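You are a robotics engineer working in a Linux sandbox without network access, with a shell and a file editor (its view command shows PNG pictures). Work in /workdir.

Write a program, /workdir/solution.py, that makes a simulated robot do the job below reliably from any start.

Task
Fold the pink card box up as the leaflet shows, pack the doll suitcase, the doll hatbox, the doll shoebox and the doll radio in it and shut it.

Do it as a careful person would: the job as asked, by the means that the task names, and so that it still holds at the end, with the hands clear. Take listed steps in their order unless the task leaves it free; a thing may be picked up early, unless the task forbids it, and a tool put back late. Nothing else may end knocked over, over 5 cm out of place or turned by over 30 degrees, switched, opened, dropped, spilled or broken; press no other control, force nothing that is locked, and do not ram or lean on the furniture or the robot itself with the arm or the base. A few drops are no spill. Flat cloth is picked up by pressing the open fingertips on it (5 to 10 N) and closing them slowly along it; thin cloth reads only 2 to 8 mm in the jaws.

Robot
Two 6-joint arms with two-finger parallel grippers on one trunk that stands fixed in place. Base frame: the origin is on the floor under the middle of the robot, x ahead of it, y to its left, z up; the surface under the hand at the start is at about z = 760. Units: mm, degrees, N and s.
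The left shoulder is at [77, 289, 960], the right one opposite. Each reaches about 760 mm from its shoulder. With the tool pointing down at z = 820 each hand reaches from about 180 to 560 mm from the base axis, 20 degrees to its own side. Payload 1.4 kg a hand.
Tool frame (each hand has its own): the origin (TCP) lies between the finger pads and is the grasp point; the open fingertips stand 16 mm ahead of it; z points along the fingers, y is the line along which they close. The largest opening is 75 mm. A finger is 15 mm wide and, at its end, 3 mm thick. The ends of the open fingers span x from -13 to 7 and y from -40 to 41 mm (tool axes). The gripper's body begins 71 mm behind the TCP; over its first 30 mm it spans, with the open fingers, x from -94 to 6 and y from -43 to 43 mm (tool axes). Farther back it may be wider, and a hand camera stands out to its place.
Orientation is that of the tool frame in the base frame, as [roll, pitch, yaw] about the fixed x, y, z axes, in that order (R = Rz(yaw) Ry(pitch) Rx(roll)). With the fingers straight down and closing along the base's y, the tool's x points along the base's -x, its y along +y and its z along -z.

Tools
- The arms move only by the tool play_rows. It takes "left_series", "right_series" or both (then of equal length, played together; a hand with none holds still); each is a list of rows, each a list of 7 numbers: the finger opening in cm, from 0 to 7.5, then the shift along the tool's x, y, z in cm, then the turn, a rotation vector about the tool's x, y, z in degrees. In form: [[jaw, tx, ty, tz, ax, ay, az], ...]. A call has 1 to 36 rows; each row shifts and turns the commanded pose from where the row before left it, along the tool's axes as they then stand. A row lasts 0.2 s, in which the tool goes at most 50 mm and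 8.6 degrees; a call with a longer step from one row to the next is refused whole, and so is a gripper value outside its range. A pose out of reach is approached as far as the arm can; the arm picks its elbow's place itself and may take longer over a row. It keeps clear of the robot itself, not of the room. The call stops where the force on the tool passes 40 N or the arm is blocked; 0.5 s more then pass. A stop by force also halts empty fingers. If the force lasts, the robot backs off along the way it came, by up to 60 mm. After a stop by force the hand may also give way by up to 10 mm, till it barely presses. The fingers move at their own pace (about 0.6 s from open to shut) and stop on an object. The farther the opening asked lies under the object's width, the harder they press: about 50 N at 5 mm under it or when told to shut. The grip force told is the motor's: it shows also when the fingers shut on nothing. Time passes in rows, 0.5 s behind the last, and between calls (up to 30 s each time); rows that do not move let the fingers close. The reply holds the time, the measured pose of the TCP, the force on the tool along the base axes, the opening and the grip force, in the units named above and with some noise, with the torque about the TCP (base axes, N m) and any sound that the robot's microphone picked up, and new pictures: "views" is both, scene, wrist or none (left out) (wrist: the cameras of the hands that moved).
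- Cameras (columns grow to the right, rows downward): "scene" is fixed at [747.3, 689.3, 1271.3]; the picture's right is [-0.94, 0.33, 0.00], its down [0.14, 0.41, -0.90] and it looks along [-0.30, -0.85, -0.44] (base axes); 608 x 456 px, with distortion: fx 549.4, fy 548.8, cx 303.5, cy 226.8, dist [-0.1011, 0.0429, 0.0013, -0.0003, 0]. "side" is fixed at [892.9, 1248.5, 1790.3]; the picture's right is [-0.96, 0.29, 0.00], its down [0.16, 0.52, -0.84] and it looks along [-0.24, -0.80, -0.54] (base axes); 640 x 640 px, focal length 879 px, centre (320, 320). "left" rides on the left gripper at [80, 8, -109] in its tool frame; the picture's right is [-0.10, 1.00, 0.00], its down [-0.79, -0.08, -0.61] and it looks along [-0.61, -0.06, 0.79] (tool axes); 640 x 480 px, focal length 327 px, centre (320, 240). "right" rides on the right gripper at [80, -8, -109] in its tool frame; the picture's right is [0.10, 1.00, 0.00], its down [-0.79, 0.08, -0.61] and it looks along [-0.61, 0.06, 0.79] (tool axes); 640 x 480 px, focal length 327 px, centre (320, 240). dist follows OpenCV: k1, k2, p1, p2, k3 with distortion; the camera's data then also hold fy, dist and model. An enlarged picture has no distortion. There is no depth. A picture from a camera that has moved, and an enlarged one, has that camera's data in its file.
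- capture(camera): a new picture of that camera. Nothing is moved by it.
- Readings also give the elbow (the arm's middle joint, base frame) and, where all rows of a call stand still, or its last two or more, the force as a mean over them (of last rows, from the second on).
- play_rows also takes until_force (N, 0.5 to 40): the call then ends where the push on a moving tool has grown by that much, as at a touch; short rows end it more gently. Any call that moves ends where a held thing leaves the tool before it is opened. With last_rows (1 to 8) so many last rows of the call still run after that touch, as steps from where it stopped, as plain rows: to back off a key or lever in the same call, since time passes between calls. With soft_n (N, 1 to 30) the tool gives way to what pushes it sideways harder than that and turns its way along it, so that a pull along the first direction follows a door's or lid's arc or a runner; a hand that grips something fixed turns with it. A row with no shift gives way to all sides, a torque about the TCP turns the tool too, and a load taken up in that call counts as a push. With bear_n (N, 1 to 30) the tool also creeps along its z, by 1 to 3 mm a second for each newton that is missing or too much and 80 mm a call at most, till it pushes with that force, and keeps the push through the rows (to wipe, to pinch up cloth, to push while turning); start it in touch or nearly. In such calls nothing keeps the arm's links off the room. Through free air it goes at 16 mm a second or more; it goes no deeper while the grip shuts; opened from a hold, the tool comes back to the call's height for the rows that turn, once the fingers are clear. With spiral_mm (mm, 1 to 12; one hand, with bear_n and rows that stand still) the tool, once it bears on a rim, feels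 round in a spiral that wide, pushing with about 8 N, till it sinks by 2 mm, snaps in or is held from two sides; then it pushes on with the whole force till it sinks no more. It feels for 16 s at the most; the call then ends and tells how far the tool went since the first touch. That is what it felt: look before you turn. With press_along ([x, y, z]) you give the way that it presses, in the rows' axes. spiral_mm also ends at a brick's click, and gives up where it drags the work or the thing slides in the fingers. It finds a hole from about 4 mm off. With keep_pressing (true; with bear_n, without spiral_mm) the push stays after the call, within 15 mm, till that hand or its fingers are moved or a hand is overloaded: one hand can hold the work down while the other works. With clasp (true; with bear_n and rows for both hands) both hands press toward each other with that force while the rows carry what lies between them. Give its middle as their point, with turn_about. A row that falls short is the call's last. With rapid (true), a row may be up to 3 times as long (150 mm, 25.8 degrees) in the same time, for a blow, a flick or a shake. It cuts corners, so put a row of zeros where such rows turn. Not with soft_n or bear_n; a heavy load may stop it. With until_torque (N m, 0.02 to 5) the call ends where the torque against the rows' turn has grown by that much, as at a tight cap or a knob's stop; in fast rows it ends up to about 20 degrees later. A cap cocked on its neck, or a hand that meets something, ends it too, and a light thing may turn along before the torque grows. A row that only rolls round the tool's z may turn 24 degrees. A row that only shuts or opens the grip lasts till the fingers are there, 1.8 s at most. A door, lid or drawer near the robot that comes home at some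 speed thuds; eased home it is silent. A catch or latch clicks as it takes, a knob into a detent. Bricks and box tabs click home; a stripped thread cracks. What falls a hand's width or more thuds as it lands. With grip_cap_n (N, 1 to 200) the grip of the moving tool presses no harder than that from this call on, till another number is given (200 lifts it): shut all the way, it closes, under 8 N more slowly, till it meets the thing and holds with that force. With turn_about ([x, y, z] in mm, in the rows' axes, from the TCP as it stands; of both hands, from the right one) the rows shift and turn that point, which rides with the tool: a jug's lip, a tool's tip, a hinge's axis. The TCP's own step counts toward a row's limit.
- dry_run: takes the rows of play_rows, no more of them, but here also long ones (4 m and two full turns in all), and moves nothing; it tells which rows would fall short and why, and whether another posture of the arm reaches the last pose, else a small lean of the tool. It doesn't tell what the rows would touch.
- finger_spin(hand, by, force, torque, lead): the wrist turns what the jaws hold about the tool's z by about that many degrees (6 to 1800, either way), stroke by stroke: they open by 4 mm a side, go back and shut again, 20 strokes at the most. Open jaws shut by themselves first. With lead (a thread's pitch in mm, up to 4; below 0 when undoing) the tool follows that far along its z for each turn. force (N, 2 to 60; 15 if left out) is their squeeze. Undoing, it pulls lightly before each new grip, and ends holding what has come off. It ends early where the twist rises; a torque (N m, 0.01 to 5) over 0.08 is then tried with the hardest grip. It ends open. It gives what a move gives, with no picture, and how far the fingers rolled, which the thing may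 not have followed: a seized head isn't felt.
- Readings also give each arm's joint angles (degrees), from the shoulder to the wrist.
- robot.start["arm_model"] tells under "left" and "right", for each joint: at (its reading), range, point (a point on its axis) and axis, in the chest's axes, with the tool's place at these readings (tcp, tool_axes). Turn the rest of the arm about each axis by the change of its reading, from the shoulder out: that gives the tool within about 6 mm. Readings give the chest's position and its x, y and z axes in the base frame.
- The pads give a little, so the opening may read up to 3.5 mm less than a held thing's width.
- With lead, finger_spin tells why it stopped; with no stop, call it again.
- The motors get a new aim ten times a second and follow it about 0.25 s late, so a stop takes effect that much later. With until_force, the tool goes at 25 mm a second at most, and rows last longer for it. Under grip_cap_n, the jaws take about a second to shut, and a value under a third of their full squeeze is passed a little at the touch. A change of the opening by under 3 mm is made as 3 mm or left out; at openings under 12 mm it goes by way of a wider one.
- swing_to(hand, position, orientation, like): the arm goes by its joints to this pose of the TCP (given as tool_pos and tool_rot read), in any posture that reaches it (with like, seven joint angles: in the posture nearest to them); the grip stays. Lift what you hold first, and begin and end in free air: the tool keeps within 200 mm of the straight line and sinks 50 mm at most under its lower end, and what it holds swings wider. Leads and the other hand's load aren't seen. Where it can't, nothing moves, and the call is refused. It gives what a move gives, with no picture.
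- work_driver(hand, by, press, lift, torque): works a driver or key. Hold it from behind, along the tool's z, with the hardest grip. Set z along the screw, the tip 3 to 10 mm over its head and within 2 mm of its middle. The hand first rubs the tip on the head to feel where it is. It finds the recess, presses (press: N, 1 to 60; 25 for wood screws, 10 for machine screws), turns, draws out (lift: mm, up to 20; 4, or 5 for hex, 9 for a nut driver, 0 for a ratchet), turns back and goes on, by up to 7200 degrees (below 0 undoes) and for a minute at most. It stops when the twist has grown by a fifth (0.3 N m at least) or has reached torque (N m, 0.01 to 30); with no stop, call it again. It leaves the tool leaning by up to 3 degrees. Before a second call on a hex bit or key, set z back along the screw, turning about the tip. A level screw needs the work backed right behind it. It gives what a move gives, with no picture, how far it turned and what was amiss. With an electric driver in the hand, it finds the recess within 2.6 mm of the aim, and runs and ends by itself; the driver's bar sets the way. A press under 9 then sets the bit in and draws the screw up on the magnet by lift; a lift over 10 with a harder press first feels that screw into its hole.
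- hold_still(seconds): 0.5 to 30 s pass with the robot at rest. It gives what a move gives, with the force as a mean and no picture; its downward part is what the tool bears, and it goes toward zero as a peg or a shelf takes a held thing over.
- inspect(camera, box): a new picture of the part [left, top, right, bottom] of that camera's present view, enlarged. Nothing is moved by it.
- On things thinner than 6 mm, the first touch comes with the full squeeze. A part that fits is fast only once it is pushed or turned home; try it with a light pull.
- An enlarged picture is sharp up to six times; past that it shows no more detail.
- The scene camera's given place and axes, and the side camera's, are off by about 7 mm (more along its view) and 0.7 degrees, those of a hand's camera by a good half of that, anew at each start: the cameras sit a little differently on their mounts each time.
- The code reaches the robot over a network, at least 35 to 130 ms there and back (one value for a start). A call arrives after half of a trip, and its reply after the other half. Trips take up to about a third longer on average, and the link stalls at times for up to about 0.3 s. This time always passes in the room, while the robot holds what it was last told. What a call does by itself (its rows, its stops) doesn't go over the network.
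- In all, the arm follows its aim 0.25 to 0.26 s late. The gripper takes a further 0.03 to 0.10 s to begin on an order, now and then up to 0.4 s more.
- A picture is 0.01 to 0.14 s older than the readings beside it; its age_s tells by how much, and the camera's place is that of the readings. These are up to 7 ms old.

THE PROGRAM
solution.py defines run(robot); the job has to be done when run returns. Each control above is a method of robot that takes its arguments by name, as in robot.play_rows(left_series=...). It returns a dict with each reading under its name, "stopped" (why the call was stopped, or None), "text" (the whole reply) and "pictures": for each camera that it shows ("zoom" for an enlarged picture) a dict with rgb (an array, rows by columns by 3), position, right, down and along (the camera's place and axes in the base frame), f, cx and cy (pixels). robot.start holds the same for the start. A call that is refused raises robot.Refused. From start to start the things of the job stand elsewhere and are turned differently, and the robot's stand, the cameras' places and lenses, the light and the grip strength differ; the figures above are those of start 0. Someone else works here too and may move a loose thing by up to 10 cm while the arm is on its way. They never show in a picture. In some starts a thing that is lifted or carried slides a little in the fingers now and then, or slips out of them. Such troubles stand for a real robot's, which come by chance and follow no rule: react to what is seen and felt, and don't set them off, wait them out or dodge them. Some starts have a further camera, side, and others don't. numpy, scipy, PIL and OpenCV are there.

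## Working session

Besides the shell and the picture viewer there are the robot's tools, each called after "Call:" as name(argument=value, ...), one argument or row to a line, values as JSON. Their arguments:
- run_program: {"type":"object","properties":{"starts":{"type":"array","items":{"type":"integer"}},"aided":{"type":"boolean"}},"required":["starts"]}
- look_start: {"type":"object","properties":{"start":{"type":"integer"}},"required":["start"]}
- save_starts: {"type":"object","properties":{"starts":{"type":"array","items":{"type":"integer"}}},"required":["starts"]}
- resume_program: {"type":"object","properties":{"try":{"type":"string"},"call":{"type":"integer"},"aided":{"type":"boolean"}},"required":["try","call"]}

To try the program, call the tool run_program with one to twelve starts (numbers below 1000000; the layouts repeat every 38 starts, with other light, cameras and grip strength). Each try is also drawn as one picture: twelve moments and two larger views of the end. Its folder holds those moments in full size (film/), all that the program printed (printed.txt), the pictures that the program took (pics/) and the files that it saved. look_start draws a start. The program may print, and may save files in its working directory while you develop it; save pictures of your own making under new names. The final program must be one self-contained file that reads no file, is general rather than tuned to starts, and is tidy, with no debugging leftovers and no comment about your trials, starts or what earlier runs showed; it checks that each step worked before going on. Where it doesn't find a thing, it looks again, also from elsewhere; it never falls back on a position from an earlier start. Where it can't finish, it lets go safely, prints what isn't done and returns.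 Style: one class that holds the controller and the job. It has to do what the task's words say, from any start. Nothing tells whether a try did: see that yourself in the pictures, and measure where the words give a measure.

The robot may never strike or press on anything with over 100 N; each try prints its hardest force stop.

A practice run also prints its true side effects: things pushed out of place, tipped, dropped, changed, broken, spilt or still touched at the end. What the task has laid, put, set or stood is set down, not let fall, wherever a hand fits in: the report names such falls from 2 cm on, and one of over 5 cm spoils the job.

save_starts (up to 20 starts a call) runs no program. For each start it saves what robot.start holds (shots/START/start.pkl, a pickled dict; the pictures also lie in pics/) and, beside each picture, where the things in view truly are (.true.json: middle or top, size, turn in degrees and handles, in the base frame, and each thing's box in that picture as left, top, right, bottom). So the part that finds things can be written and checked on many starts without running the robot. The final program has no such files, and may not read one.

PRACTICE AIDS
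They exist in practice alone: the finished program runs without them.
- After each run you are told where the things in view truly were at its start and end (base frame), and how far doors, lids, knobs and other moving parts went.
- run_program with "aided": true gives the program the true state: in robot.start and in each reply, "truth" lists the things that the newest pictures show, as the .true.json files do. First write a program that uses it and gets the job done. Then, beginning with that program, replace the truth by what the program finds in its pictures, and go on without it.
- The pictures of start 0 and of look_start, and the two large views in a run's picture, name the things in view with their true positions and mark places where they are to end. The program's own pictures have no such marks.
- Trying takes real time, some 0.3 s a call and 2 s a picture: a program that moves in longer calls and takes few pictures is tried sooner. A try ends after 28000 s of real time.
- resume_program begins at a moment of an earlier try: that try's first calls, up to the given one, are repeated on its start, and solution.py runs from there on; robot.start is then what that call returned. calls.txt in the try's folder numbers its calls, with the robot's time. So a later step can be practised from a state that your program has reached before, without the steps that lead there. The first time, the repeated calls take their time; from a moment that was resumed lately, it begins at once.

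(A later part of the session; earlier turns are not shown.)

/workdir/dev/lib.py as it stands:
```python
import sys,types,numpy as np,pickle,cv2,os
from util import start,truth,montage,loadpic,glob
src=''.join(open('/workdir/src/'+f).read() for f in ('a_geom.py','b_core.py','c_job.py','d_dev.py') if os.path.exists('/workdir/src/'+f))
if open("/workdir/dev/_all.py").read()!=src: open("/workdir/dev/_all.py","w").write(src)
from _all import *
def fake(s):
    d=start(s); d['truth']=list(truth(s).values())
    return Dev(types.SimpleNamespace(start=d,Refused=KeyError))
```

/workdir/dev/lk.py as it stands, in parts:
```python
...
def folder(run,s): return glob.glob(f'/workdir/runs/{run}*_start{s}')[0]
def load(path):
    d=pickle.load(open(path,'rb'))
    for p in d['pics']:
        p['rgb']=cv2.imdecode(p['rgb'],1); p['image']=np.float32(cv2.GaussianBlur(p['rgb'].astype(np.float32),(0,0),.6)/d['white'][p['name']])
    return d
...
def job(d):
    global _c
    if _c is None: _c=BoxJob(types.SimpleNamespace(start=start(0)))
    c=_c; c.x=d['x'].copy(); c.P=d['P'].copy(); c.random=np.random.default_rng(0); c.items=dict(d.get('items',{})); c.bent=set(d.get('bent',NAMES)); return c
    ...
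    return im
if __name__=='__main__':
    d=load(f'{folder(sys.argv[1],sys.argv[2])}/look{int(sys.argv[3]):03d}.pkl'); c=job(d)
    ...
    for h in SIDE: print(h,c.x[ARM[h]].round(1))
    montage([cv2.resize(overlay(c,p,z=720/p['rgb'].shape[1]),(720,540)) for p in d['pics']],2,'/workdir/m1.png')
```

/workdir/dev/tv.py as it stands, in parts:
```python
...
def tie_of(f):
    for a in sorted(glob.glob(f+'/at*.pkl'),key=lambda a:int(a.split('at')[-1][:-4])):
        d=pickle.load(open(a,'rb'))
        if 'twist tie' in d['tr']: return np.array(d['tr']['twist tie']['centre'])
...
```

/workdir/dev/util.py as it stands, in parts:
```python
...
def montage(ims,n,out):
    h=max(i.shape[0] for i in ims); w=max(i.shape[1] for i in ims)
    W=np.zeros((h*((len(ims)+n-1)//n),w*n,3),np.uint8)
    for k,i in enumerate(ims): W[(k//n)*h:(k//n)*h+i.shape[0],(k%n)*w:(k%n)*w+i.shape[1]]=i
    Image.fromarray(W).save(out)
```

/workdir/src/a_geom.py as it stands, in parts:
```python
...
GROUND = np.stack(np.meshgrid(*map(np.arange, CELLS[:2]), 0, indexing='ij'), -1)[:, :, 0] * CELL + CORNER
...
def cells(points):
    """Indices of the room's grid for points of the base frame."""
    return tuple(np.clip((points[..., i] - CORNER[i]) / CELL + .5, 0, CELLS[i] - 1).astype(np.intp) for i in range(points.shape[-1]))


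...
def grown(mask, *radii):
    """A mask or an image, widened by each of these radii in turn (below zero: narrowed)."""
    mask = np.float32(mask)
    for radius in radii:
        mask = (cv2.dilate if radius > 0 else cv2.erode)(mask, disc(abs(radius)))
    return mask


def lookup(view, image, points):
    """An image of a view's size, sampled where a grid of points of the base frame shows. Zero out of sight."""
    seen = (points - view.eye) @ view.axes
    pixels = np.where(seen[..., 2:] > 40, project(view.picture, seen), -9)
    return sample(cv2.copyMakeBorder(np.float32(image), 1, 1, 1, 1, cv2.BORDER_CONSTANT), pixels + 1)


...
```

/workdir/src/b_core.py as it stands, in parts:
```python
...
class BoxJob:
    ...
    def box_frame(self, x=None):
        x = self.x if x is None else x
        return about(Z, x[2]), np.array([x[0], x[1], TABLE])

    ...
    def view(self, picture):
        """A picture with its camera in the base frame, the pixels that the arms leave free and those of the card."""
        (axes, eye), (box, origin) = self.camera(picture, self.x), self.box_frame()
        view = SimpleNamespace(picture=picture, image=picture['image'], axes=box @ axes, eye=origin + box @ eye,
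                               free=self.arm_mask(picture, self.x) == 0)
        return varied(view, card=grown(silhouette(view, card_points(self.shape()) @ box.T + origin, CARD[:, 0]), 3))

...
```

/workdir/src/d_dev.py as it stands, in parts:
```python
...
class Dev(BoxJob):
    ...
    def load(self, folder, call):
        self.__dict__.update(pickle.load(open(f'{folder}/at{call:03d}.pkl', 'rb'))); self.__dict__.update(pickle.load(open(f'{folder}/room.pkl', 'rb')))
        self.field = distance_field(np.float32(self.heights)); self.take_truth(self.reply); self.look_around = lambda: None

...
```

Call:
run_program(
  starts=[3,7,9,12,17,22,23,28],
  aided=true,
)

```text
start 3: the program ran to its end; ended at 228 s after 182 calls; force stops 0; side effects: none; picture: runs/078_start3/film.png
truly, at the start (base frame, mm): pink card box middle [504.0, -202.0, 761.0], turned -94.0 degrees; doll suitcase middle [458.0, 75.0, 773.0], turned 60.0 degrees; pink card box inside top [506.0, -202.0, 763.0], turned -94.0 degrees; doll hatbox middle [506.0, 153.0, 773.0], turned 56.0 degrees; doll shoebox middle [387.0, 123.0, 773.0], turned 49.0 degrees; doll radio middle [438.0, 199.0, 772.0], turned 62.0 degrees; pink card box wall top middle [381.0, -193.0, 761.0], turned to -0.0 degrees (shut 90.0, open 0.0); pink card box inner wall middle [355.0, -191.0, 761.0], turned to 0.0 degrees (shut 90.0, open 0.0); pink card box front wall middle [409.0, -195.0, 761.0], turned to -0.0 degrees (shut 90.0, open 0.0); pink card box right front ear middle [398.0, -315.0, 761.0], turned to -0.0 degrees (shut 90.0, open 0.0); pink card box left front ear middle [416.0, -74.0, 761.0], turned to -0.0 degrees (shut 90.0, open 0.0); pink card box right side middle [495.0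, -322.0, 761.0], turned to 0.0 degrees (shut 90.0, open 0.0); small white tray middle [447.0, 138.0, 765.0], turned 56.0 degrees; pink card box left side middle [513.0, -82.0, 761.0], turned to 0.0 degrees (shut 90.0, open 0.0); pink card box back wall middle [600.0, -209.0, 761.0], turned to -0.0 degrees (shut 90.0, open 0.0); pink card box right back ear middle [590.0, -329.0, 761.0], turned to 0.0 degrees (shut 90.0, open 0.0)
truly, at the end (base frame, mm): pink card box middle [504.0, -202.0, 761.0], turned -94.0 degrees; doll suitcase middle [458.0, 75.0, 773.0], turned 60.0 degrees; pink card box inside top [506.0, -202.0, 763.0], turned -94.0 degrees; doll hatbox middle [506.0, 153.0, 773.0], turned 56.0 degrees; doll shoebox middle [387.0, 123.0, 773.0], turned 49.0 degrees; doll radio middle [438.0, 199.0, 772.0], turned 62.0 degrees; pink card box right front ear middle [398.0, -315.0, 761.0], turned to -0.0 degrees (shut 90.0, open 0.0); pink card box inner wall middle [355.0, -191.0, 761.0], turned to 0.0 degrees (shut 90.0, open 0.0); pink card box wall top middle [381.0, -193.0, 761.0], turned to -0.0 degrees (shut 90.0, open 0.0); pink card box front wall middle [409.0, -195.0, 761.0], turned to -0.0 degrees (shut 90.0, open 0.0); pink card box right side middle [495.0, -322.0, 761.0], turned to 0.0 degrees (shut 90.0, open 0.0); small white tray middle [447.0, 138.0, 765.0], turned 56.0 degrees
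truly, parts that move: pink card box wall top turns from 90 (shut) to 0 (open) degrees: -0 at the start, -0 to -0 on the way, -0 at the end; pink card box inner wall turns from 90 (shut) to 0 (open) degrees: 0 at the start, 0 to 0 on the way, 0 at the end; pink card box front wall turns from 90 (shut) to 0 (open) degrees: -0 at the start, -0 to -0 on the way, -0 at the end; pink card box right front ear turns from 90 (shut) to 0 (open) degrees: -0 at the start, -0 to -0 on the way, -0 at the end; pink card box left front ear turns from 90 (shut) to 0 (open) degrees: -0 at the start, -0 to -0 on the way, -0 at the end; pink card box right side turns from 90 (shut) to 0 (open) degrees: 0 at the start, 0 to 0 on the way, 0 at the end; pink card box left side turns from 90 (shut) to 0 (open) degrees: 0 at the start, 0 to 0 on the way, 0 at the end; pink card box back wall turns from 90 (shut) to 0 (open) degrees: -0 at the start, -0 to -0 on the way, -0 at the end
tiles 64 t=228 real 331 cpu 49

start 7: the program ran to its end; ended at 234 s after 171 calls; force stops 0; side effects: none; picture: runs/078_start7/film.png
truly, at the start (base frame, mm): pink card box middle [313.0, -193.0, 761.0], turned -148.0 degrees; doll suitcase middle [494.0, 13.0, 773.0], turned 49.0 degrees; pink card box inside top [314.0, -195.0, 763.0], turned -148.0 degrees; doll hatbox middle [555.0, 81.0, 773.0], turned 45.0 degrees; doll shoebox middle [432.0, 74.0, 773.0], turned 38.0 degrees; doll radio middle [497.0, 139.0, 772.0], turned 51.0 degrees; pink card box back wall middle [364.0, -274.0, 761.0], turned to -0.0 degrees (shut 90.0, open 0.0); pink card box left side middle [415.0, -128.0, 761.0], turned to 0.0 degrees (shut 90.0, open 0.0); pink card box front wall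 middle [262.0, -112.0, 761.0], turned to -0.0 degrees (shut 90.0, open 0.0); pink card box left back ear middle [466.0, -209.0, 761.0], turned to 0.0 degrees (shut 90.0, open 0.0); pink card box right side middle [211.0, -258.0, 761.0], turned to 0.0 degrees (shut 90.0, open 0.0); pink card box wall top middle [247.0, -89.0, 761.0], turned to -0.0 degrees (shut 90.0, open 0.0); pink card box right back ear middle [263.0, -338.0, 761.0], turned to 0.0 degrees (shut 90.0, open 0.0); pink card box lid middle [413.0, -350.0, 761.0], turned to 0.0 degrees (shut 90.0, open 0.0); pink card box left front ear middle [362.0, -46.0, 761.0], turned to -0.0 degrees (shut 90.0, open 0.0); pink card box inner wall middle [232.0, -67.0, 761.0], turned to 0.0 degrees (shut 90.0, open 0.0)
truly, at the end (base frame, mm): pink card box middle [313.0, -193.0, 761.0], turned -148.0 degrees; doll suitcase middle [494.0, 13.0, 773.0], turned 49.0 degrees; pink card box inside top [314.0, -195.0, 763.0], turned -148.0 degrees; doll hatbox middle [555.0, 81.0, 773.0], turned 45.0 degrees; doll shoebox middle [432.0, 74.0, 773.0], turned 38.0 degrees; doll radio middle [497.0, 139.0, 772.0], turned 51.0 degrees; red dress doll right leg middle [239.0, -510.0, 858.0], turned to 66.0 degrees (shut 0.0, open 90.0); red dress doll right arm middle [247.0, -539.0, 876.0], turned to 45.5 degrees (shut 0.0, open 170.0); red dress doll left leg middle [243.0, -509.0, 837.0], turned to 25.0 degrees (shut 0.0, open 90.0); red dress doll middle [249.0, -544.0, 858.0], turned -141.0 degrees; toy swing middle [247.0, -530.0, 865.0], turned -125.0 degrees; red dress doll head middle [253.0, -564.0, 870.0], turned to 0.3 degrees (shut 0.0, open 50.0); swing seat middle [245.0, -519.0, 829.0], turned to 5.1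 degrees (shut 0.0, open 45.0); red dress doll left arm middle [233.0, -550.0, 849.0], turned to 44.2 degrees (shut 0.0, open 170.0); pink card box right back ear middle [263.0, -338.0, 761.0], turned to 0.0 degrees (shut 90.0, open 0.0); pink card box right lid wing middle [322.0, -412.0, 761.0], turned to 0.0 degrees (shut 90.0, open 0.0)
truly, parts that move: pink card box back wall turns from 90 (shut) to 0 (open) degrees: -0 at the start, -0 to -0 on the way, -0 at the end; pink card box left side turns from 90 (shut) to 0 (open) degrees: 0 at the start, 0 to 0 on the way, 0 at the end; pink card box front wall turns from 90 (shut) to 0 (open) degrees: -0 at the start, -0 to -0 on the way, -0 at the end; pink card box left back ear turns from 90 (shut) to 0 (open) degrees: 0 at the start, 0 to 0 on the way, 0 at the end; pink card box right side turns from 90 (shut) to 0 (open) degrees: 0 at the start, 0 to 0 on the way, 0 at the end; pink card box wall top turns from 90 (shut) to 0 (open) degrees: -0 at the start, -0 to -0 on the way, -0 at the end; pink card box right back ear turns from 90 (shut) to 0 (open) degrees: 0 at the start, 0 to 0 on the way, 0 at the end; pink card box lid turns from 90 (shut) to 0 (open) degrees: 0 at the start, 0 to 0 on the way, 0 at the end
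tiles 53 t=234 real 342 cpu 50

start 9: the program ran to its end; ended at 252 s after 171 calls; force stops 0; side effects: none; picture: runs/078_start9/film.png
truly, at the start (base frame, mm): pink card box middle [283.0, -105.0, 761.0], turned -130.0 degrees; doll suitcase middle [558.0, 211.0, 773.0], turned -136.0 degrees; pink card box inside top [284.0, -106.0, 763.0], turned -130.0 degrees; doll hatbox middle [491.0, 149.0, 773.0], turned -140.0 degrees; doll shoebox middle [614.0, 145.0, 773.0], turned -147.0 degrees; doll radio middle [543.0, 86.0, 772.0], turned -134.0 degrees; pink card box back wall middle [356.0, -166.0, 761.0], turned to -0.0 degrees (shut 90.0, open 0.0); pink card box left side middle [361.0, -12.0, 761.0], turned to 0.0 degrees (shut 90.0, open 0.0); pink card box left back ear middle [433.0, -73.0, 761.0], turned to 0.0 degrees (shut 90.0, open 0.0); pink card box front wall middle [210.0, -43.0, 761.0], turned to -0.0 degrees (shut 90.0, open 0.0); pink card box wall top middle [189.0, -25.0, 761.0], turned to -0.0 degrees (shut 90.0, open 0.0); pink card box right side middle [205.0, -197.0, 761.0], turned to 0.0 degrees (shut 90.0, open 0.0); pink card box left front ear middle [286.0, 50.0, 761.0], turned to -0.0 degrees (shut 90.0, open 0.0); pink card box right back ear middle [278.0, -258.0, 761.0], turned to 0.0 degrees (shut 90.0, open 0.0); pink card box lid middle [426.0, -224.0, 761.0], turned to -0.0 degrees (shut 90.0, open 0.0); pink card box inner wall middle [168.0, -8.0, 761.0], turned to -0.0 degrees (shut 90.0, open 0.0)
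truly, at the end (base frame, mm): pink card box middle [283.0, -105.0, 761.0], turned -130.0 degrees; doll suitcase middle [558.0, 211.0, 773.0], turned -136.0 degrees; pink card box inside top [284.0, -106.0, 763.0], turned -130.0 degrees; doll hatbox middle [491.0, 149.0, 773.0], turned -140.0 degrees; doll shoebox middle [614.0, 145.0, 773.0], turned -147.0 degrees; doll radio middle [543.0, 86.0, 772.0], turned -134.0 degrees; red dress doll right arm middle [317.0, -468.0, 876.0], turned to 45.5 degrees (shut 0.0, open 170.0); red dress doll right leg middle [310.0, -439.0, 858.0], turned to 66.0 degrees (shut 0.0, open 90.0); red dress doll head middle [323.0, -493.0, 870.0], turned to 0.3 degrees (shut 0.0, open 50.0); red dress doll middle [320.0, -473.0, 858.0], turned -141.0 degrees; red dress doll left leg middle [314.0, -438.0, 837.0], turned to 25.0 degrees (shut 0.0, open 90.0); toy swing middle [318.0, -459.0, 865.0], turned -125.0 degrees; red dress doll left arm middle [304.0, -479.0, 849.0], turned to 44.2 degrees (shut 0.0, open 170.0); swing seat middle [315.0, -448.0, 829.0], turned to 5.1 degrees (shut 0.0, open 45.0); pink card box right lid wing middle [357.0, -311.0, 761.0], turned to 0.0 degrees (shut 90.0, open 0.0); pink card box right back ear middle [278.0, -258.0, 761.0], turned to 0.0 degrees (shut 90.0, open 0.0)
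truly, parts that move: pink card box back wall turns from 90 (shut) to 0 (open) degrees: -0 at the start, -0 to -0 on the way, -0 at the end; pink card box left side turns from 90 (shut) to 0 (open) degrees: 0 at the start, 0 to 0 on the way, 0 at the end; pink card box left back ear turns from 90 (shut) to 0 (open) degrees: 0 at the start, 0 to 0 on the way, 0 at the end; pink card box front wall turns from 90 (shut) to 0 (open) degrees: -0 at the start, -0 to -0 on the way, -0 at the end; pink card box wall top turns from 90 (shut) to 0 (open) degrees: -0 at the start, -0 to -0 on the way, -0 at the end; pink card box right side turns from 90 (shut) to 0 (open) degrees: 0 at the start, 0 to 0 on the way, 0 at the end; pink card box left front ear turns from 90 (shut) to 0 (open) degrees: -0 at the start, -0 to -0 on the way, -0 at the end; pink card box right back ear turns from 90 (shut) to 0 (open) degrees: 0 at the start, 0 to 0 on the way, 0 at the end
tiles 51 t=252 real 359 cpu 50

start 12: the program ran to its end; ended at 237 s after 168 calls; force stops 0; side effects: none; picture: runs/078_start12/film.png
truly, at the start (base frame, mm): pink card box middle [400.0, -126.0, 761.0], turned -142.0 degrees; doll suitcase middle [666.0, 217.0, 773.0], turned -141.0 degrees; pink card box inside top [401.0, -127.0, 763.0], turned -142.0 degrees; doll hatbox middle [594.0, 160.0, 773.0], turned -145.0 degrees; doll shoebox middle [716.0, 147.0, 773.0], turned -152.0 degrees; doll radio middle [641.0, 93.0, 772.0], turned -139.0 degrees; pink card box front wall middle [341.0, -50.0, 761.0], turned to -0.0 degrees (shut 90.0, open 0.0); pink card box wall top middle [324.0, -29.0, 761.0], turned to -0.0 degrees (shut 90.0, open 0.0); pink card box right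 front ear middle [245.0, -124.0, 761.0], turned to -0.0 degrees (shut 90.0, open 0.0); pink card box inner wall middle [307.0, -8.0, 761.0], turned to 0.0 degrees (shut 90.0, open 0.0); pink card box right side middle [305.0, -200.0, 761.0], turned to 0.0 degrees (shut 90.0, open 0.0); pink card box back wall middle [459.0, -201.0, 761.0], turned to -0.0 degrees (shut 90.0, open 0.0); pink card box left front ear middle [434.0, 26.0, 761.0], turned to -0.0 degrees (shut 90.0, open 0.0); pink card box right back ear middle [364.0, -275.0, 761.0], turned to 0.0 degrees (shut 90.0, open 0.0); pink card box left side middle [495.0, -51.0, 761.0], turned to 0.0 degrees (shut 90.0, open 0.0); pink card box left back ear middle [554.0, -126.0, 761.0], turned to 0.0 degrees (shut 90.0, open 0.0)
truly, at the end (base frame, mm): pink card box middle [400.0, -126.0, 761.0], turned -142.0 degrees; doll suitcase middle [666.0, 217.0, 773.0], turned -141.0 degrees; pink card box inside top [401.0, -127.0, 763.0], turned -142.0 degrees; doll hatbox middle [594.0, 160.0, 773.0], turned -145.0 degrees; doll shoebox middle [716.0, 147.0, 773.0], turned -152.0 degrees; doll radio middle [641.0, 93.0, 772.0], turned -139.0 degrees; red dress doll right arm middle [388.0, -468.0, 876.0], turned to 45.5 degrees (shut 0.0, open 170.0); red dress doll right leg middle [381.0, -439.0, 858.0], turned to 66.0 degrees (shut 0.0, open 90.0); red dress doll middle [391.0, -473.0, 858.0], turned -141.0 degrees; red dress doll head middle [394.0, -493.0, 870.0], turned to 0.3 degrees (shut 0.0, open 50.0); red dress doll left leg middle [384.0, -438.0, 837.0], turned to 25.0 degrees (shut 0.0, open 90.0); toy swing middle [389.0, -459.0, 865.0], turned -125.0 degrees; red dress doll left arm middle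 [375.0, -479.0, 849.0], turned to 44.2 degrees (shut 0.0, open 170.0); swing seat middle [386.0, -448.0, 829.0], turned to 5.1 degrees (shut 0.0, open 45.0); pink card box right back ear middle [364.0, -275.0, 761.0], turned to 0.0 degrees (shut 90.0, open 0.0); pink card box right side middle [305.0, -200.0, 761.0], turned to 0.0 degrees (shut 90.0, open 0.0)
truly, parts that move: pink card box front wall turns from 90 (shut) to 0 (open) degrees: -0 at the start, -0 to -0 on the way, -0 at the end; pink card box wall top turns from 90 (shut) to 0 (open) degrees: -0 at the start, -0 to -0 on the way, -0 at the end; pink card box right front ear turns from 90 (shut) to 0 (open) degrees: -0 at the start, -0 to -0 on the way, -0 at the end; pink card box inner wall turns from 90 (shut) to 0 (open) degrees: 0 at the start, 0 to 0 on the way, 0 at the end; pink card box right side turns from 90 (shut) to 0 (open) degrees: 0 at the start, 0 to 0 on the way, 0 at the end; pink card box back wall turns from 90 (shut) to 0 (open) degrees: -0 at the start, -0 to -0 on the way, -0 at the end; pink card box left front ear turns from 90 (shut) to 0 (open) degrees: -0 at the start, -0 to -0 on the way, -0 at the end; pink card box right back ear turns from 90 (shut) to 0 (open) degrees: 0 at the start, 0 to 0 on the way, 0 at the end
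tiles 54 t=237 real 347 cpu 50

start 17: the program ran to its end; ended at 231 s after 173 calls; force stops 0; side effects: none; picture: runs/078_start17/film.png
truly, at the start (base frame, mm): pink card box middle [260.0, -195.0, 761.0], turned -134.0 degrees; doll suitcase middle [528.0, 33.0, 773.0], turned 80.0 degrees; pink card box inside top [262.0, -196.0, 763.0], turned -134.0 degrees; doll hatbox middle [546.0, 123.0, 773.0], turned 76.0 degrees; doll shoebox middle [444.0, 54.0, 773.0], turned 69.0 degrees; doll radio middle [467.0, 143.0, 772.0], turned 82.0 degrees; pink card box back wall middle [329.0, -262.0, 761.0], turned to -0.0 degrees (shut 90.0, open 0.0); pink card box left back ear middle [413.0, -176.0, 761.0], turned to 0.0 degrees (shut 90.0, open 0.0); pink card box left side middle [345.0, -109.0, 761.0], turned to 0.0 degrees (shut 90.0, open 0.0); pink card box lid middle [393.0, -326.0, 761.0], turned to 0.0 degrees (shut 90.0, open 0.0); pink card box left lid wing middle [472.0, -249.0, 761.0], turned to 0.0 degrees (shut 90.0, open 0.0); twist tie middle [510.0, -138.0, 764.0], turned -135.0 degrees; pink card box right back ear middle [244.0, -348.0, 761.0], turned to 0.0 degrees (shut 90.0, open 0.0); pink card box lid flap middle [455.0, -386.0, 761.0], turned to 0.0 degrees (shut 90.0, open 0.0); pink card box front wall middle [192.0, -128.0, 761.0], turned to -0.0 degrees (shut 90.0, open 0.0); pink card box right lid wing middle [318.0, -406.0, 761.0], turned to 0.0 degrees (shut 90.0, open 0.0)
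truly, at the end (base frame, mm): pink card box middle [260.0, -195.0, 761.0], turned -134.0 degrees; doll suitcase middle [528.0, 33.0, 773.0], turned 80.0 degrees; pink card box inside top [262.0, -196.0, 763.0], turned -134.0 degrees; doll hatbox middle [546.0, 123.0, 773.0], turned 76.0 degrees; doll shoebox middle [444.0, 54.0, 773.0], turned 69.0 degrees; doll radio middle [467.0, 143.0, 772.0], turned 82.0 degrees; red dress doll right leg middle [239.0, -510.0, 858.0], turned to 66.0 degrees (shut 0.0, open 90.0); red dress doll left leg middle [243.0, -509.0, 837.0], turned to 25.0 degrees (shut 0.0, open 90.0); red dress doll middle [249.0, -544.0, 858.0], turned -141.0 degrees; toy swing middle [247.0, -530.0, 865.0], turned -125.0 degrees; red dress doll head middle [253.0, -564.0, 870.0], turned to 0.3 degrees (shut 0.0, open 50.0); swing seat middle [245.0, -519.0, 829.0], turned to 5.1 degrees (shut 0.0, open 45.0); pink card box right back ear middle [244.0, -348.0, 761.0], turned to 0.0 degrees (shut 90.0, open 0.0); pink card box right lid wing middle [318.0, -406.0, 761.0], turned to 0.0 degrees (shut 90.0, open 0.0); pink card box back wall middle [329.0, -262.0, 761.0], turned to -0.0 degrees (shut 90.0, open 0.0); pink card box lid middle [393.0, -326.0, 761.0], turned to 0.0 degrees (shut 90.0, open 0.0)
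truly, parts that move: pink card box back wall turns from 90 (shut) to 0 (open) degrees: -0 at the start, -0 to -0 on the way, -0 at the end; pink card box left back ear turns from 90 (shut) to 0 (open) degrees: 0 at the start, 0 to 0 on the way, 0 at the end; pink card box left side turns from 90 (shut) to 0 (open) degrees: 0 at the start, 0 to 0 on the way, 0 at the end; pink card box lid turns from 90 (shut) to 0 (open) degrees: 0 at the start, 0 to 0 on the way, 0 at the end; pink card box left lid wing turns from 90 (shut) to 0 (open) degrees: 0 at the start, 0 to 0 on the way, 0 at the end; pink card box right back ear turns from 90 (shut) to 0 (open) degrees: 0 at the start, 0 to 0 on the way, 0 at the end; pink card box lid flap turns from 90 (shut) to 0 (open) degrees: 0 at the start, 0 to 0 on the way, 0 at the end; pink card box front wall turns from 90 (shut) to 0 (open) degrees: -0 at the start, -0 to -0 on the way, -0 at the end
tiles 57 t=231 real 338 cpu 50

start 22: the program ran to its end; ended at 220 s after 176 calls; force stops 0; side effects: none; picture: runs/078_start22/film.png
truly, at the start (base frame, mm): pink card box middle [421.0, -183.0, 761.0], turned -120.0 degrees; doll suitcase middle [630.0, 100.0, 773.0], turned -37.0 degrees; pink card box inside top [422.0, -184.0, 763.0], turned -120.0 degrees; doll hatbox middle [702.0, 43.0, 773.0], turned -41.0 degrees; doll shoebox middle [686.0, 165.0, 773.0], turned -48.0 degrees; doll radio middle [756.0, 104.0, 772.0], turned -35.0 degrees; pink card box wall top middle [314.0, -122.0, 761.0], turned to -0.0 degrees (shut 90.0, open 0.0); pink card box inner wall middle [291.0, -108.0, 761.0], turned to 0.0 degrees (shut 90.0, open 0.0); pink card box front wall middle [338.0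, -135.0, 761.0], turned to -0.0 degrees (shut 90.0, open 0.0); pink card box right front ear middle [276.0, -239.0, 761.0], turned to -0.0 degrees (shut 90.0, open 0.0); pink card box left front ear middle [397.0, -30.0, 761.0], turned to -0.0 degrees (shut 90.0, open 0.0); pink card box right side middle [361.0, -288.0, 761.0], turned to 0.0 degrees (shut 90.0, open 0.0); pink card box left side middle [481.0, -78.0, 761.0], turned to 0.0 degrees (shut 90.0, open 0.0); pink card box back wall middle [504.0, -231.0, 761.0], turned to -0.0 degrees (shut 90.0, open 0.0); pink card box right back ear middle [443.0, -335.0, 761.0], turned to 0.0 degrees (shut 90.0, open 0.0); pink card box left back ear middle [564.0, -126.0, 761.0], turned to 0.0 degrees (shut 90.0, open 0.0)
truly, at the end (base frame, mm): pink card box middle [421.0, -183.0, 761.0], turned -120.0 degrees; doll suitcase middle [630.0, 100.0, 773.0], turned -37.0 degrees; pink card box inside top [422.0, -184.0, 763.0], turned -120.0 degrees; doll hatbox middle [702.0, 43.0, 773.0], turned -41.0 degrees; doll shoebox middle [686.0, 165.0, 773.0], turned -48.0 degrees; doll radio middle [756.0, 104.0, 772.0], turned -35.0 degrees; red dress doll right leg middle [416.0, -474.0, 858.0], turned to 66.0 degrees (shut 0.0, open 90.0); red dress doll right arm middle [423.0, -504.0, 876.0], turned to 45.5 degrees (shut 0.0, open 170.0); red dress doll left leg middle [420.0, -474.0, 837.0], turned to 25.0 degrees (shut 0.0, open 90.0); red dress doll middle [426.0, -508.0, 858.0], turned -141.0 degrees; red dress doll head middle [429.0, -529.0, 870.0], turned to 0.3 degrees (shut 0.0, open 50.0); toy swing middle [424.0, -495.0, 865.0], turned -125.0 degrees; red dress doll left arm middle [410.0, -514.0, 849.0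], turned to 44.2 degrees (shut 0.0, open 170.0); swing seat middle [421.0, -483.0, 829.0], turned to 5.1 degrees (shut 0.0, open 45.0); pink card box right side middle [361.0, -288.0, 761.0], turned to 0.0 degrees (shut 90.0, open 0.0); pink card box right front ear middle [276.0, -239.0, 761.0], turned to -0.0 degrees (shut 90.0, open 0.0)
truly, parts that move: pink card box wall top turns from 90 (shut) to 0 (open) degrees: -0 at the start, -0 to -0 on the way, -0 at the end; pink card box inner wall turns from 90 (shut) to 0 (open) degrees: 0 at the start, 0 to 0 on the way, 0 at the end; pink card box front wall turns from 90 (shut) to 0 (open) degrees: -0 at the start, -0 to -0 on the way, -0 at the end; pink card box right front ear turns from 90 (shut) to 0 (open) degrees: -0 at the start, -0 to -0 on the way, -0 at the end; pink card box left front ear turns from 90 (shut) to 0 (open) degrees: -0 at the start, -0 to -0 on the way, -0 at the end; pink card box right side turns from 90 (shut) to 0 (open) degrees: 0 at the start, 0 to 0 on the way, 0 at the end; pink card box left side turns from 90 (shut) to 0 (open) degrees: 0 at the start, 0 to 0 on the way, 0 at the end; pink card box back wall turns from 90 (shut) to 0 (open) degrees: -0 at the start, -0 to -0 on the way, -0 at the end
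tiles 62 t=220 real 343 cpu 50

start 23: the program ran to its end; ended at 205 s after 162 calls; force stops 0; side effects: none; picture: runs/078_start23/film.png
truly, at the start (base frame, mm): pink card box middle [280.0, -190.0, 761.0], turned -115.0 degrees; doll suitcase middle [483.0, 164.0, 773.0], turned -121.0 degrees; pink card box inside top [282.0, -191.0, 763.0], turned -115.0 degrees; doll hatbox middle [433.0, 86.0, 773.0], turned -125.0 degrees; doll shoebox middle [553.0, 115.0, 773.0], turned -132.0 degrees; doll radio middle [501.0, 39.0, 772.0], turned -119.0 degrees; pink card box left side middle [331.0, -81.0, 761.0], turned to 0.0 degrees (shut 90.0, open 0.0); pink card box back wall middle [367.0, -231.0, 761.0], turned to -0.0 degrees (shut 90.0, open 0.0); pink card box front wall middle [193.0, -150.0, 761.0], turned to -0.0 degrees (shut 90.0, open 0.0); pink card box left back ear middle [417.0, -122.0, 761.0], turned to 0.0 degrees (shut 90.0, open 0.0); pink card box left front ear middle [243.0, -40.0, 761.0], turned to -0.0 degrees (shut 90.0, open 0.0); pink card box wall top middle [169.0, -138.0, 761.0], turned to -0.0 degrees (shut 90.0, open 0.0); pink card box inner wall middle [144.0, -127.0, 761.0], turned to 0.0 degrees (shut 90.0, open 0.0); pink card box right side middle [229.0, -300.0, 761.0], turned to 0.0 degrees (shut 90.0, open 0.0); pink card box lid middle [449.0, -269.0, 761.0], turned to 0.0 degrees (shut 90.0, open 0.0); pink card box right back ear middle [315.0, -340.0, 761.0], turned to 0.0 degrees (shut 90.0, open 0.0)
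truly, at the end (base frame, mm): pink card box middle [280.0, -190.0, 761.0], turned -115.0 degrees; doll suitcase middle [483.0, 164.0, 773.0], turned -121.0 degrees; pink card box inside top [282.0, -191.0, 763.0], turned -115.0 degrees; doll hatbox middle [433.0, 86.0, 773.0], turned -125.0 degrees; doll shoebox middle [553.0, 115.0, 773.0], turned -132.0 degrees; doll radio middle [501.0, 39.0, 772.0], turned -119.0 degrees; red dress doll right leg middle [275.0, -474.0, 858.0], turned to 66.0 degrees (shut 0.0, open 90.0); red dress doll middle [284.0, -508.0, 858.0], turned -141.0 degrees; red dress doll left leg middle [278.0, -474.0, 837.0], turned to 25.0 degrees (shut 0.0, open 90.0); red dress doll head middle [288.0, -529.0, 870.0], turned to 0.3 degrees (shut 0.0, open 50.0); toy swing middle [283.0, -495.0, 865.0], turned -125.0 degrees; swing seat middle [280.0, -483.0, 829.0], turned to 5.1 degrees (shut 0.0, open 45.0); pink card box right back ear middle [315.0, -340.0, 761.0], turned to 0.0 degrees (shut 90.0, open 0.0); pink card box right side middle [229.0, -300.0, 761.0], turned to 0.0 degrees (shut 90.0, open 0.0); pink card box right lid wing middle [405.0, -370.0, 761.0], turned to 0.0 degrees (shut 90.0, open 0.0); pink card box back wall middle [367.0, -231.0, 761.0], turned to -0.0 degrees (shut 90.0, open 0.0)
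truly, parts that move: pink card box left side turns from 90 (shut) to 0 (open) degrees: 0 at the start, 0 to 0 on the way, 0 at the end; pink card box back wall turns from 90 (shut) to 0 (open) degrees: -0 at the start, -0 to -0 on the way, -0 at the end; pink card box front wall turns from 90 (shut) to 0 (open) degrees: -0 at the start, -0 to -0 on the way, -0 at the end; pink card box left back ear turns from 90 (shut) to 0 (open) degrees: 0 at the start, 0 to 0 on the way, 0 at the end; pink card box left front ear turns from 90 (shut) to 0 (open) degrees: -0 at the start, -0 to -0 on the way, -0 at the end; pink card box wall top turns from 90 (shut) to 0 (open) degrees: -0 at the start, -0 to -0 on the way, -0 at the end; pink card box inner wall turns from 90 (shut) to 0 (open) degrees: 0 at the start, 0 to 0 on the way, 0 at the end; pink card box right side turns from 90 (shut) to 0 (open) degrees: 0 at the start, 0 to 0 on the way, 0 at the end
tiles 54 t=205 real 326 cpu 50

start 28: the program ran to its end; ended at 251 s after 183 calls; force stops 0; side effects: none; picture: runs/078_start28/film.png
truly, at the start (base frame, mm): pink card box middle [363.0, -168.0, 761.0], turned -147.0 degrees; doll suitcase middle [476.0, 64.0, 773.0], turned -31.0 degrees; pink card box inside top [364.0, -170.0, 763.0], turned -147.0 degrees; doll hatbox middle [554.0, 15.0, 773.0], turned -35.0 degrees; doll shoebox middle [525.0, 135.0, 773.0], turned -42.0 degrees; doll radio middle [601.0, 82.0, 772.0], turned -29.0 degrees; pink card box front wall middle [311.0, -88.0, 761.0], turned to -0.0 degrees (shut 90.0, open 0.0); pink card box wall top middle [296.0, -65.0, 761.0], turned to -0.0 degrees (shut 90.0, open 0.0); pink card box inner wall middle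 [281.0, -43.0, 761.0], turned to 0.0 degrees (shut 90.0, open 0.0); pink card box right front ear middle [209.0, -153.0, 761.0], turned to -0.0 degrees (shut 90.0, open 0.0); pink card box right side middle [262.0, -234.0, 761.0], turned to 0.0 degrees (shut 90.0, open 0.0); pink card box left front ear middle [411.0, -21.0, 761.0], turned to -0.0 degrees (shut 90.0, open 0.0); pink card box left side middle [464.0, -102.0, 761.0], turned to 0.0 degrees (shut 90.0, open 0.0); pink card box back wall middle [416.0, -248.0, 761.0], turned to -0.0 degrees (shut 90.0, open 0.0); pink card box right back ear middle [315.0, -314.0, 761.0], turned to 0.0 degrees (shut 90.0, open 0.0); pink card box left back ear middle [516.0, -182.0, 761.0], turned to 0.0 degrees (shut 90.0, open 0.0)
truly, at the end (base frame, mm): pink card box middle [363.0, -168.0, 761.0], turned -147.0 degrees; doll suitcase middle [476.0, 64.0, 773.0], turned -31.0 degrees; pink card box inside top [364.0, -170.0, 763.0], turned -147.0 degrees; doll hatbox middle [554.0, 15.0, 773.0], turned -35.0 degrees; doll shoebox middle [525.0, 135.0, 773.0], turned -42.0 degrees; doll radio middle [601.0, 82.0, 772.0], turned -29.0 degrees; red dress doll right leg middle [310.0, -510.0, 858.0], turned to 66.0 degrees (shut 0.0, open 90.0); red dress doll right arm middle [317.0, -539.0, 876.0], turned to 45.5 degrees (shut 0.0, open 170.0); red dress doll left leg middle [314.0, -509.0, 837.0], turned to 25.0 degrees (shut 0.0, open 90.0); red dress doll middle [320.0, -544.0, 858.0], turned -141.0 degrees; toy swing middle [318.0, -530.0, 865.0], turned -125.0 degrees; red dress doll head middle [323.0, -564.0, 870.0], turned to 0.3 degrees (shut 0.0, open 50.0); red dress doll left arm middle [304.0, -550.0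, 849.0], turned to 44.2 degrees (shut 0.0, open 170.0); swing seat middle [315.0, -519.0, 829.0], turned to 5.1 degrees (shut 0.0, open 45.0); pink card box right back ear middle [315.0, -314.0, 761.0], turned to 0.0 degrees (shut 90.0, open 0.0); pink card box right lid wing middle [375.0, -387.0, 761.0], turned to 0.0 degrees (shut 90.0, open 0.0)
truly, parts that move: pink card box front wall turns from 90 (shut) to 0 (open) degrees: -0 at the start, -0 to -0 on the way, -0 at the end; pink card box wall top turns from 90 (shut) to 0 (open) degrees: -0 at the start, -0 to -0 on the way, -0 at the end; pink card box inner wall turns from 90 (shut) to 0 (open) degrees: 0 at the start, 0 to 0 on the way, 0 at the end; pink card box right front ear turns from 90 (shut) to 0 (open) degrees: -0 at the start, -0 to -0 on the way, -0 at the end; pink card box right side turns from 90 (shut) to 0 (open) degrees: 0 at the start, 0 to 0 on the way, 0 at the end; pink card box left front ear turns from 90 (shut) to 0 (open) degrees: -0 at the start, -0 to -0 on the way, -0 at the end; pink card box left side turns from 90 (shut) to 0 (open) degrees: 0 at the start, 0 to 0 on the way, 0 at the end; pink card box back wall turns from 90 (shut) to 0 (open) degrees: -0 at the start, -0 to -0 on the way, -0 at the end
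tiles 65 t=250 real 360 cpu 52
```

```bash
cd /workdir/dev; ls ../runs/078_start7 | tr '\n' ' ' | cut -c1-600; echo; cat > tl.py <<'E'
from lk import *
def first(f):
    a=sorted(glob.glob(f+'/at*.pkl'),key=lambda a:int(a.split('at')[-1][:-4]))[0]; return pickle.load(open(a,'rb'))
def pic(path,white):
    p=pickle.load(open(path,'rb')); p['rgb']=cv2.imdecode(p['rgb'],1); p['image']=np.float32(cv2.GaussianBlur(p['rgb'].astype(np.float32),(0,0),.6)/white[p['name']]); return p
def setup(f,pat='tile'):
    e=first(f); c=job(e); c.white=e['white']; r=pickle.load(open(f+'/room.pkl','rb')); c.heights=np.float32(r['heights']); c.table=r['table']
    return c,[pic(a,e['white']) for a in sorted(glob.glob(f+f'/{pat}*.pkl')) if 'survey' not in a],e
if __name__=='__main__':
  ims=[]
  for s in sys.argv[2:]:
    c,pics,e=setup(folder(sys.argv[1],s)); t=np.array(e['tr']['twist tie']['centre']) if 'twist tie' in e['tr'] else None
    if t is None: print(s,'no tie'); continue
    G=np.stack(np.meshgrid(np.arange(-45,45,.5),np.arange(-45,45,.5),[0],indexing='ij'),-1)[:,:,0]+t
    row=[]
    for p in pics:
        v=c.view(p); m=lookup(v,np.float32(v.free),G)
        if m.mean()>.6: row.append((np.linalg.norm(v.eye-t)/p['f'],np.uint8(lookup(v,np.float32(p['rgb']),G)).copy(),p['name']))
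    row=sorted(row,key=lambda r:r[0])[:8]
    for dd,im,n in row: cv2.putText(im,f'{s} {n[:2]} {dd:.1f}',(2,12),0,.4,(255,0,0))
    ims+=[r[1] for r in row]+[np.zeros((180,180,3),np.uint8)]*(8-len(row))
  montage(ims,8,'/workdir/m1.png')
E
python tl.py 078 3 7 9 12 17 22 23 28
```

```text
at098.pkl calls.txt film film.png log.txt pics printed.txt room.pkl solution.py survey.pkl sv00.pkl sv01.pkl sv02.pkl sv03.pkl sv04.pkl sv05.pkl sv06.pkl sv07.pkl sv08.pkl sv09.pkl sv10.pkl sv11.pkl sv12.pkl sv13.pkl sv14.pkl sv15.pkl tile000.pkl tile001.pkl tile002.pkl tile003.pkl tile004.pkl tile005.pkl tile006.pkl tile007.pkl tile008.pkl tile009.pkl tile010.pkl tile011.pkl tile012.pkl tile013.pkl tile014.pkl tile015.pkl tile016.pkl tile017.pkl tile018.pkl tile019.pkl tile020.pkl tile021.pkl tile022.pkl tile023.pkl tile024.pkl tile025.pkl tile026.pkl tile027.pkl tile028.pkl tile029.pkl tile0

22 no tie
```

View /workdir/m1.png

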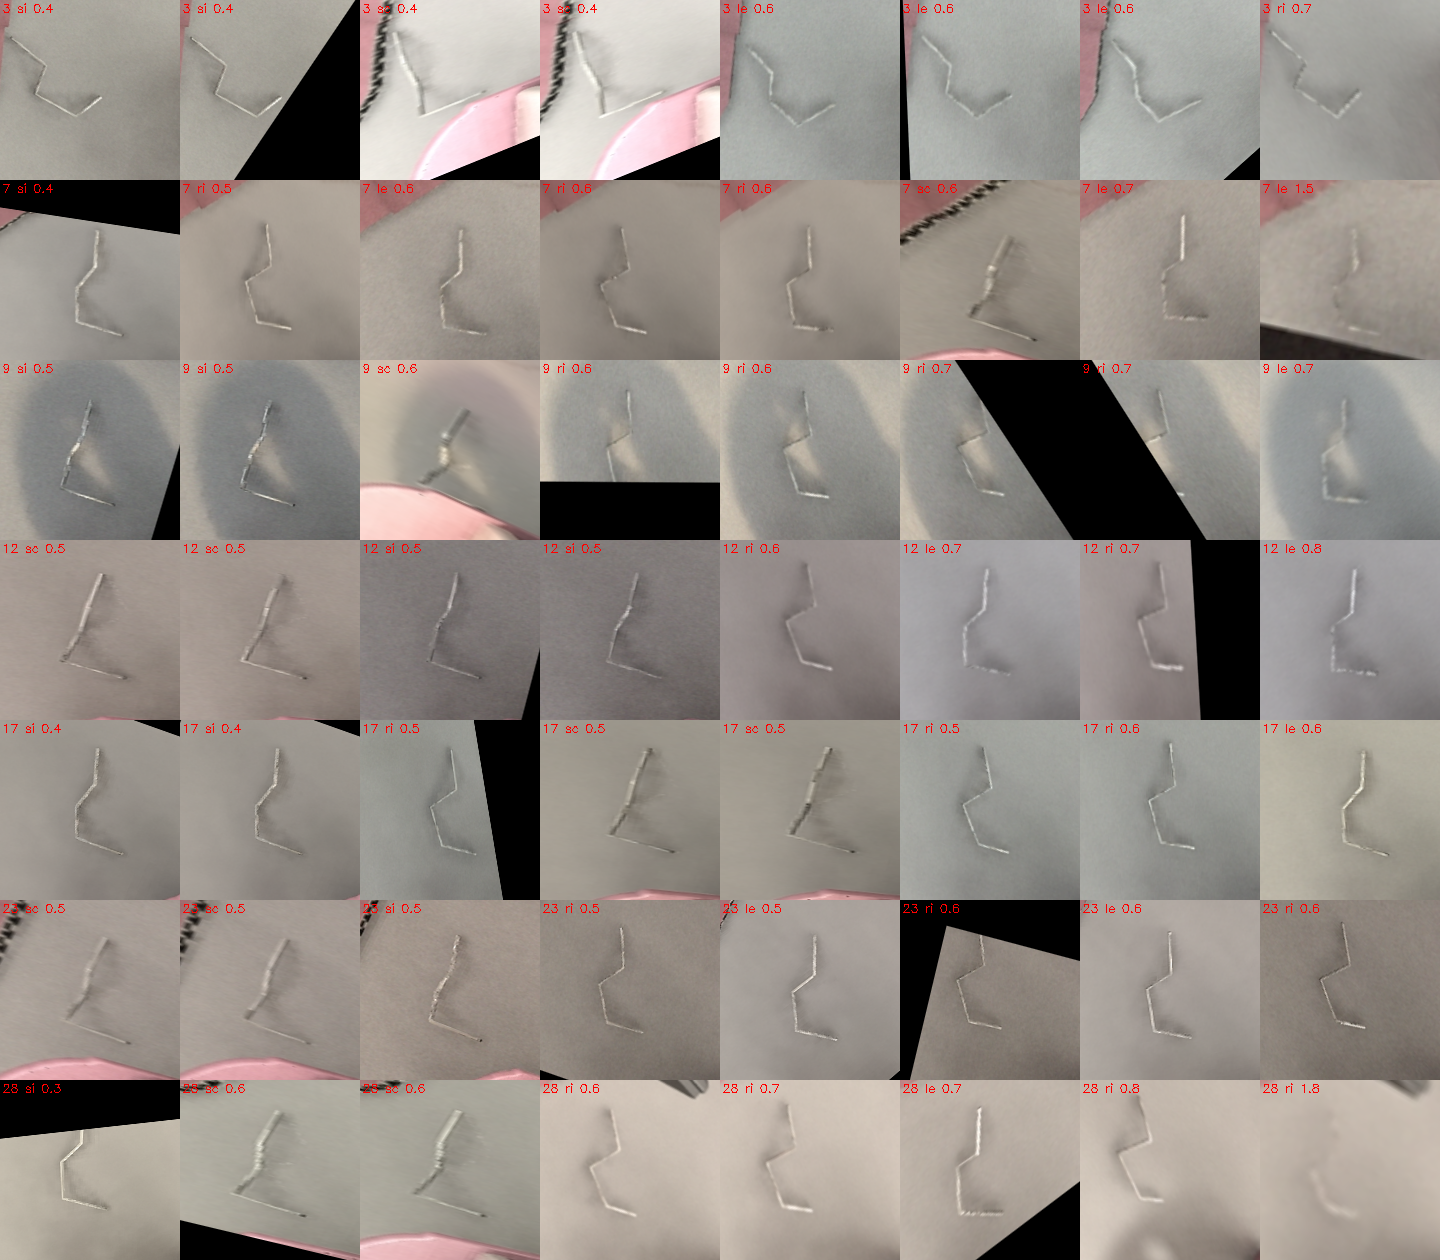

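```bash
cd /workdir/dev; cat > tw.py <<'E'
from tl import *
def ridges(image):
    light = np.log(cv2.GaussianBlur(image.mean(2), (0, 0), .7) + 25)
    ridge = light - grown(light, -3, 3)
    ridge = cv2.GaussianBlur(ridge, (0, 0), 1)
    return ridge
def wire_maps(c,pics,thr=.025):
    seen=0; hit=0; tot=0
    for p in pics:
        v=c.view(p)
        mmpx=np.linalg.norm(v.eye-c.box_frame()[1])/p['f']
        if p['f']<700: continue
        r=ridges(v.image); r=r-np.median(r)*1.5
        free=v.free & (grown(v.card,4)==0)
        layer=lookup(v,np.dstack([free,grown(r*free,6)]),GROUND+4*Z)
        ok=layer[...,0]>.99
        seen=seen+ok; hit=hit+ok*(layer[...,1]>thr); tot=tot+ok*np.clip(layer[...,1],0,.06)
    return seen,hit,tot
if __name__=='__main__':
  ims=[]
  for s in sys.argv[2:]:
    c,pics,e=setup(folder(sys.argv[1],s)); seen,hit,tot=wire_maps(c,pics)
    im=np.uint8(np.dstack([255*hit/(seen+.5),255*hit/(seen+.5),np.minimum(seen,8)*12+ 80*(c.heights>0)]).clip(0,255))
    im[(c.table>0)&(c.table<7)]=(0,200,0)
    im=cv2.resize(im[10:190,40:240],None,fx=2,fy=2,interpolation=cv2.INTER_NEAREST)
    if 'twist tie' in e['tr']:
        i,j=cells(np.array(e['tr']['twist tie']['centre'][:2])); cv2.circle(im,(int(j-40)*2,int(i-10)*2),18,(255,0,0))
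    cv2.putText(im,s,(2,12),0,.5,(255,0,0)); ims.append(im)
  montage(ims,4,'/workdir/m1.png')
E
time python tw.py 078 3 7 9 12 17 22 23 28
```

```text
real	0m16.942s
user	0m16.412s
sys	0m0.560s
```

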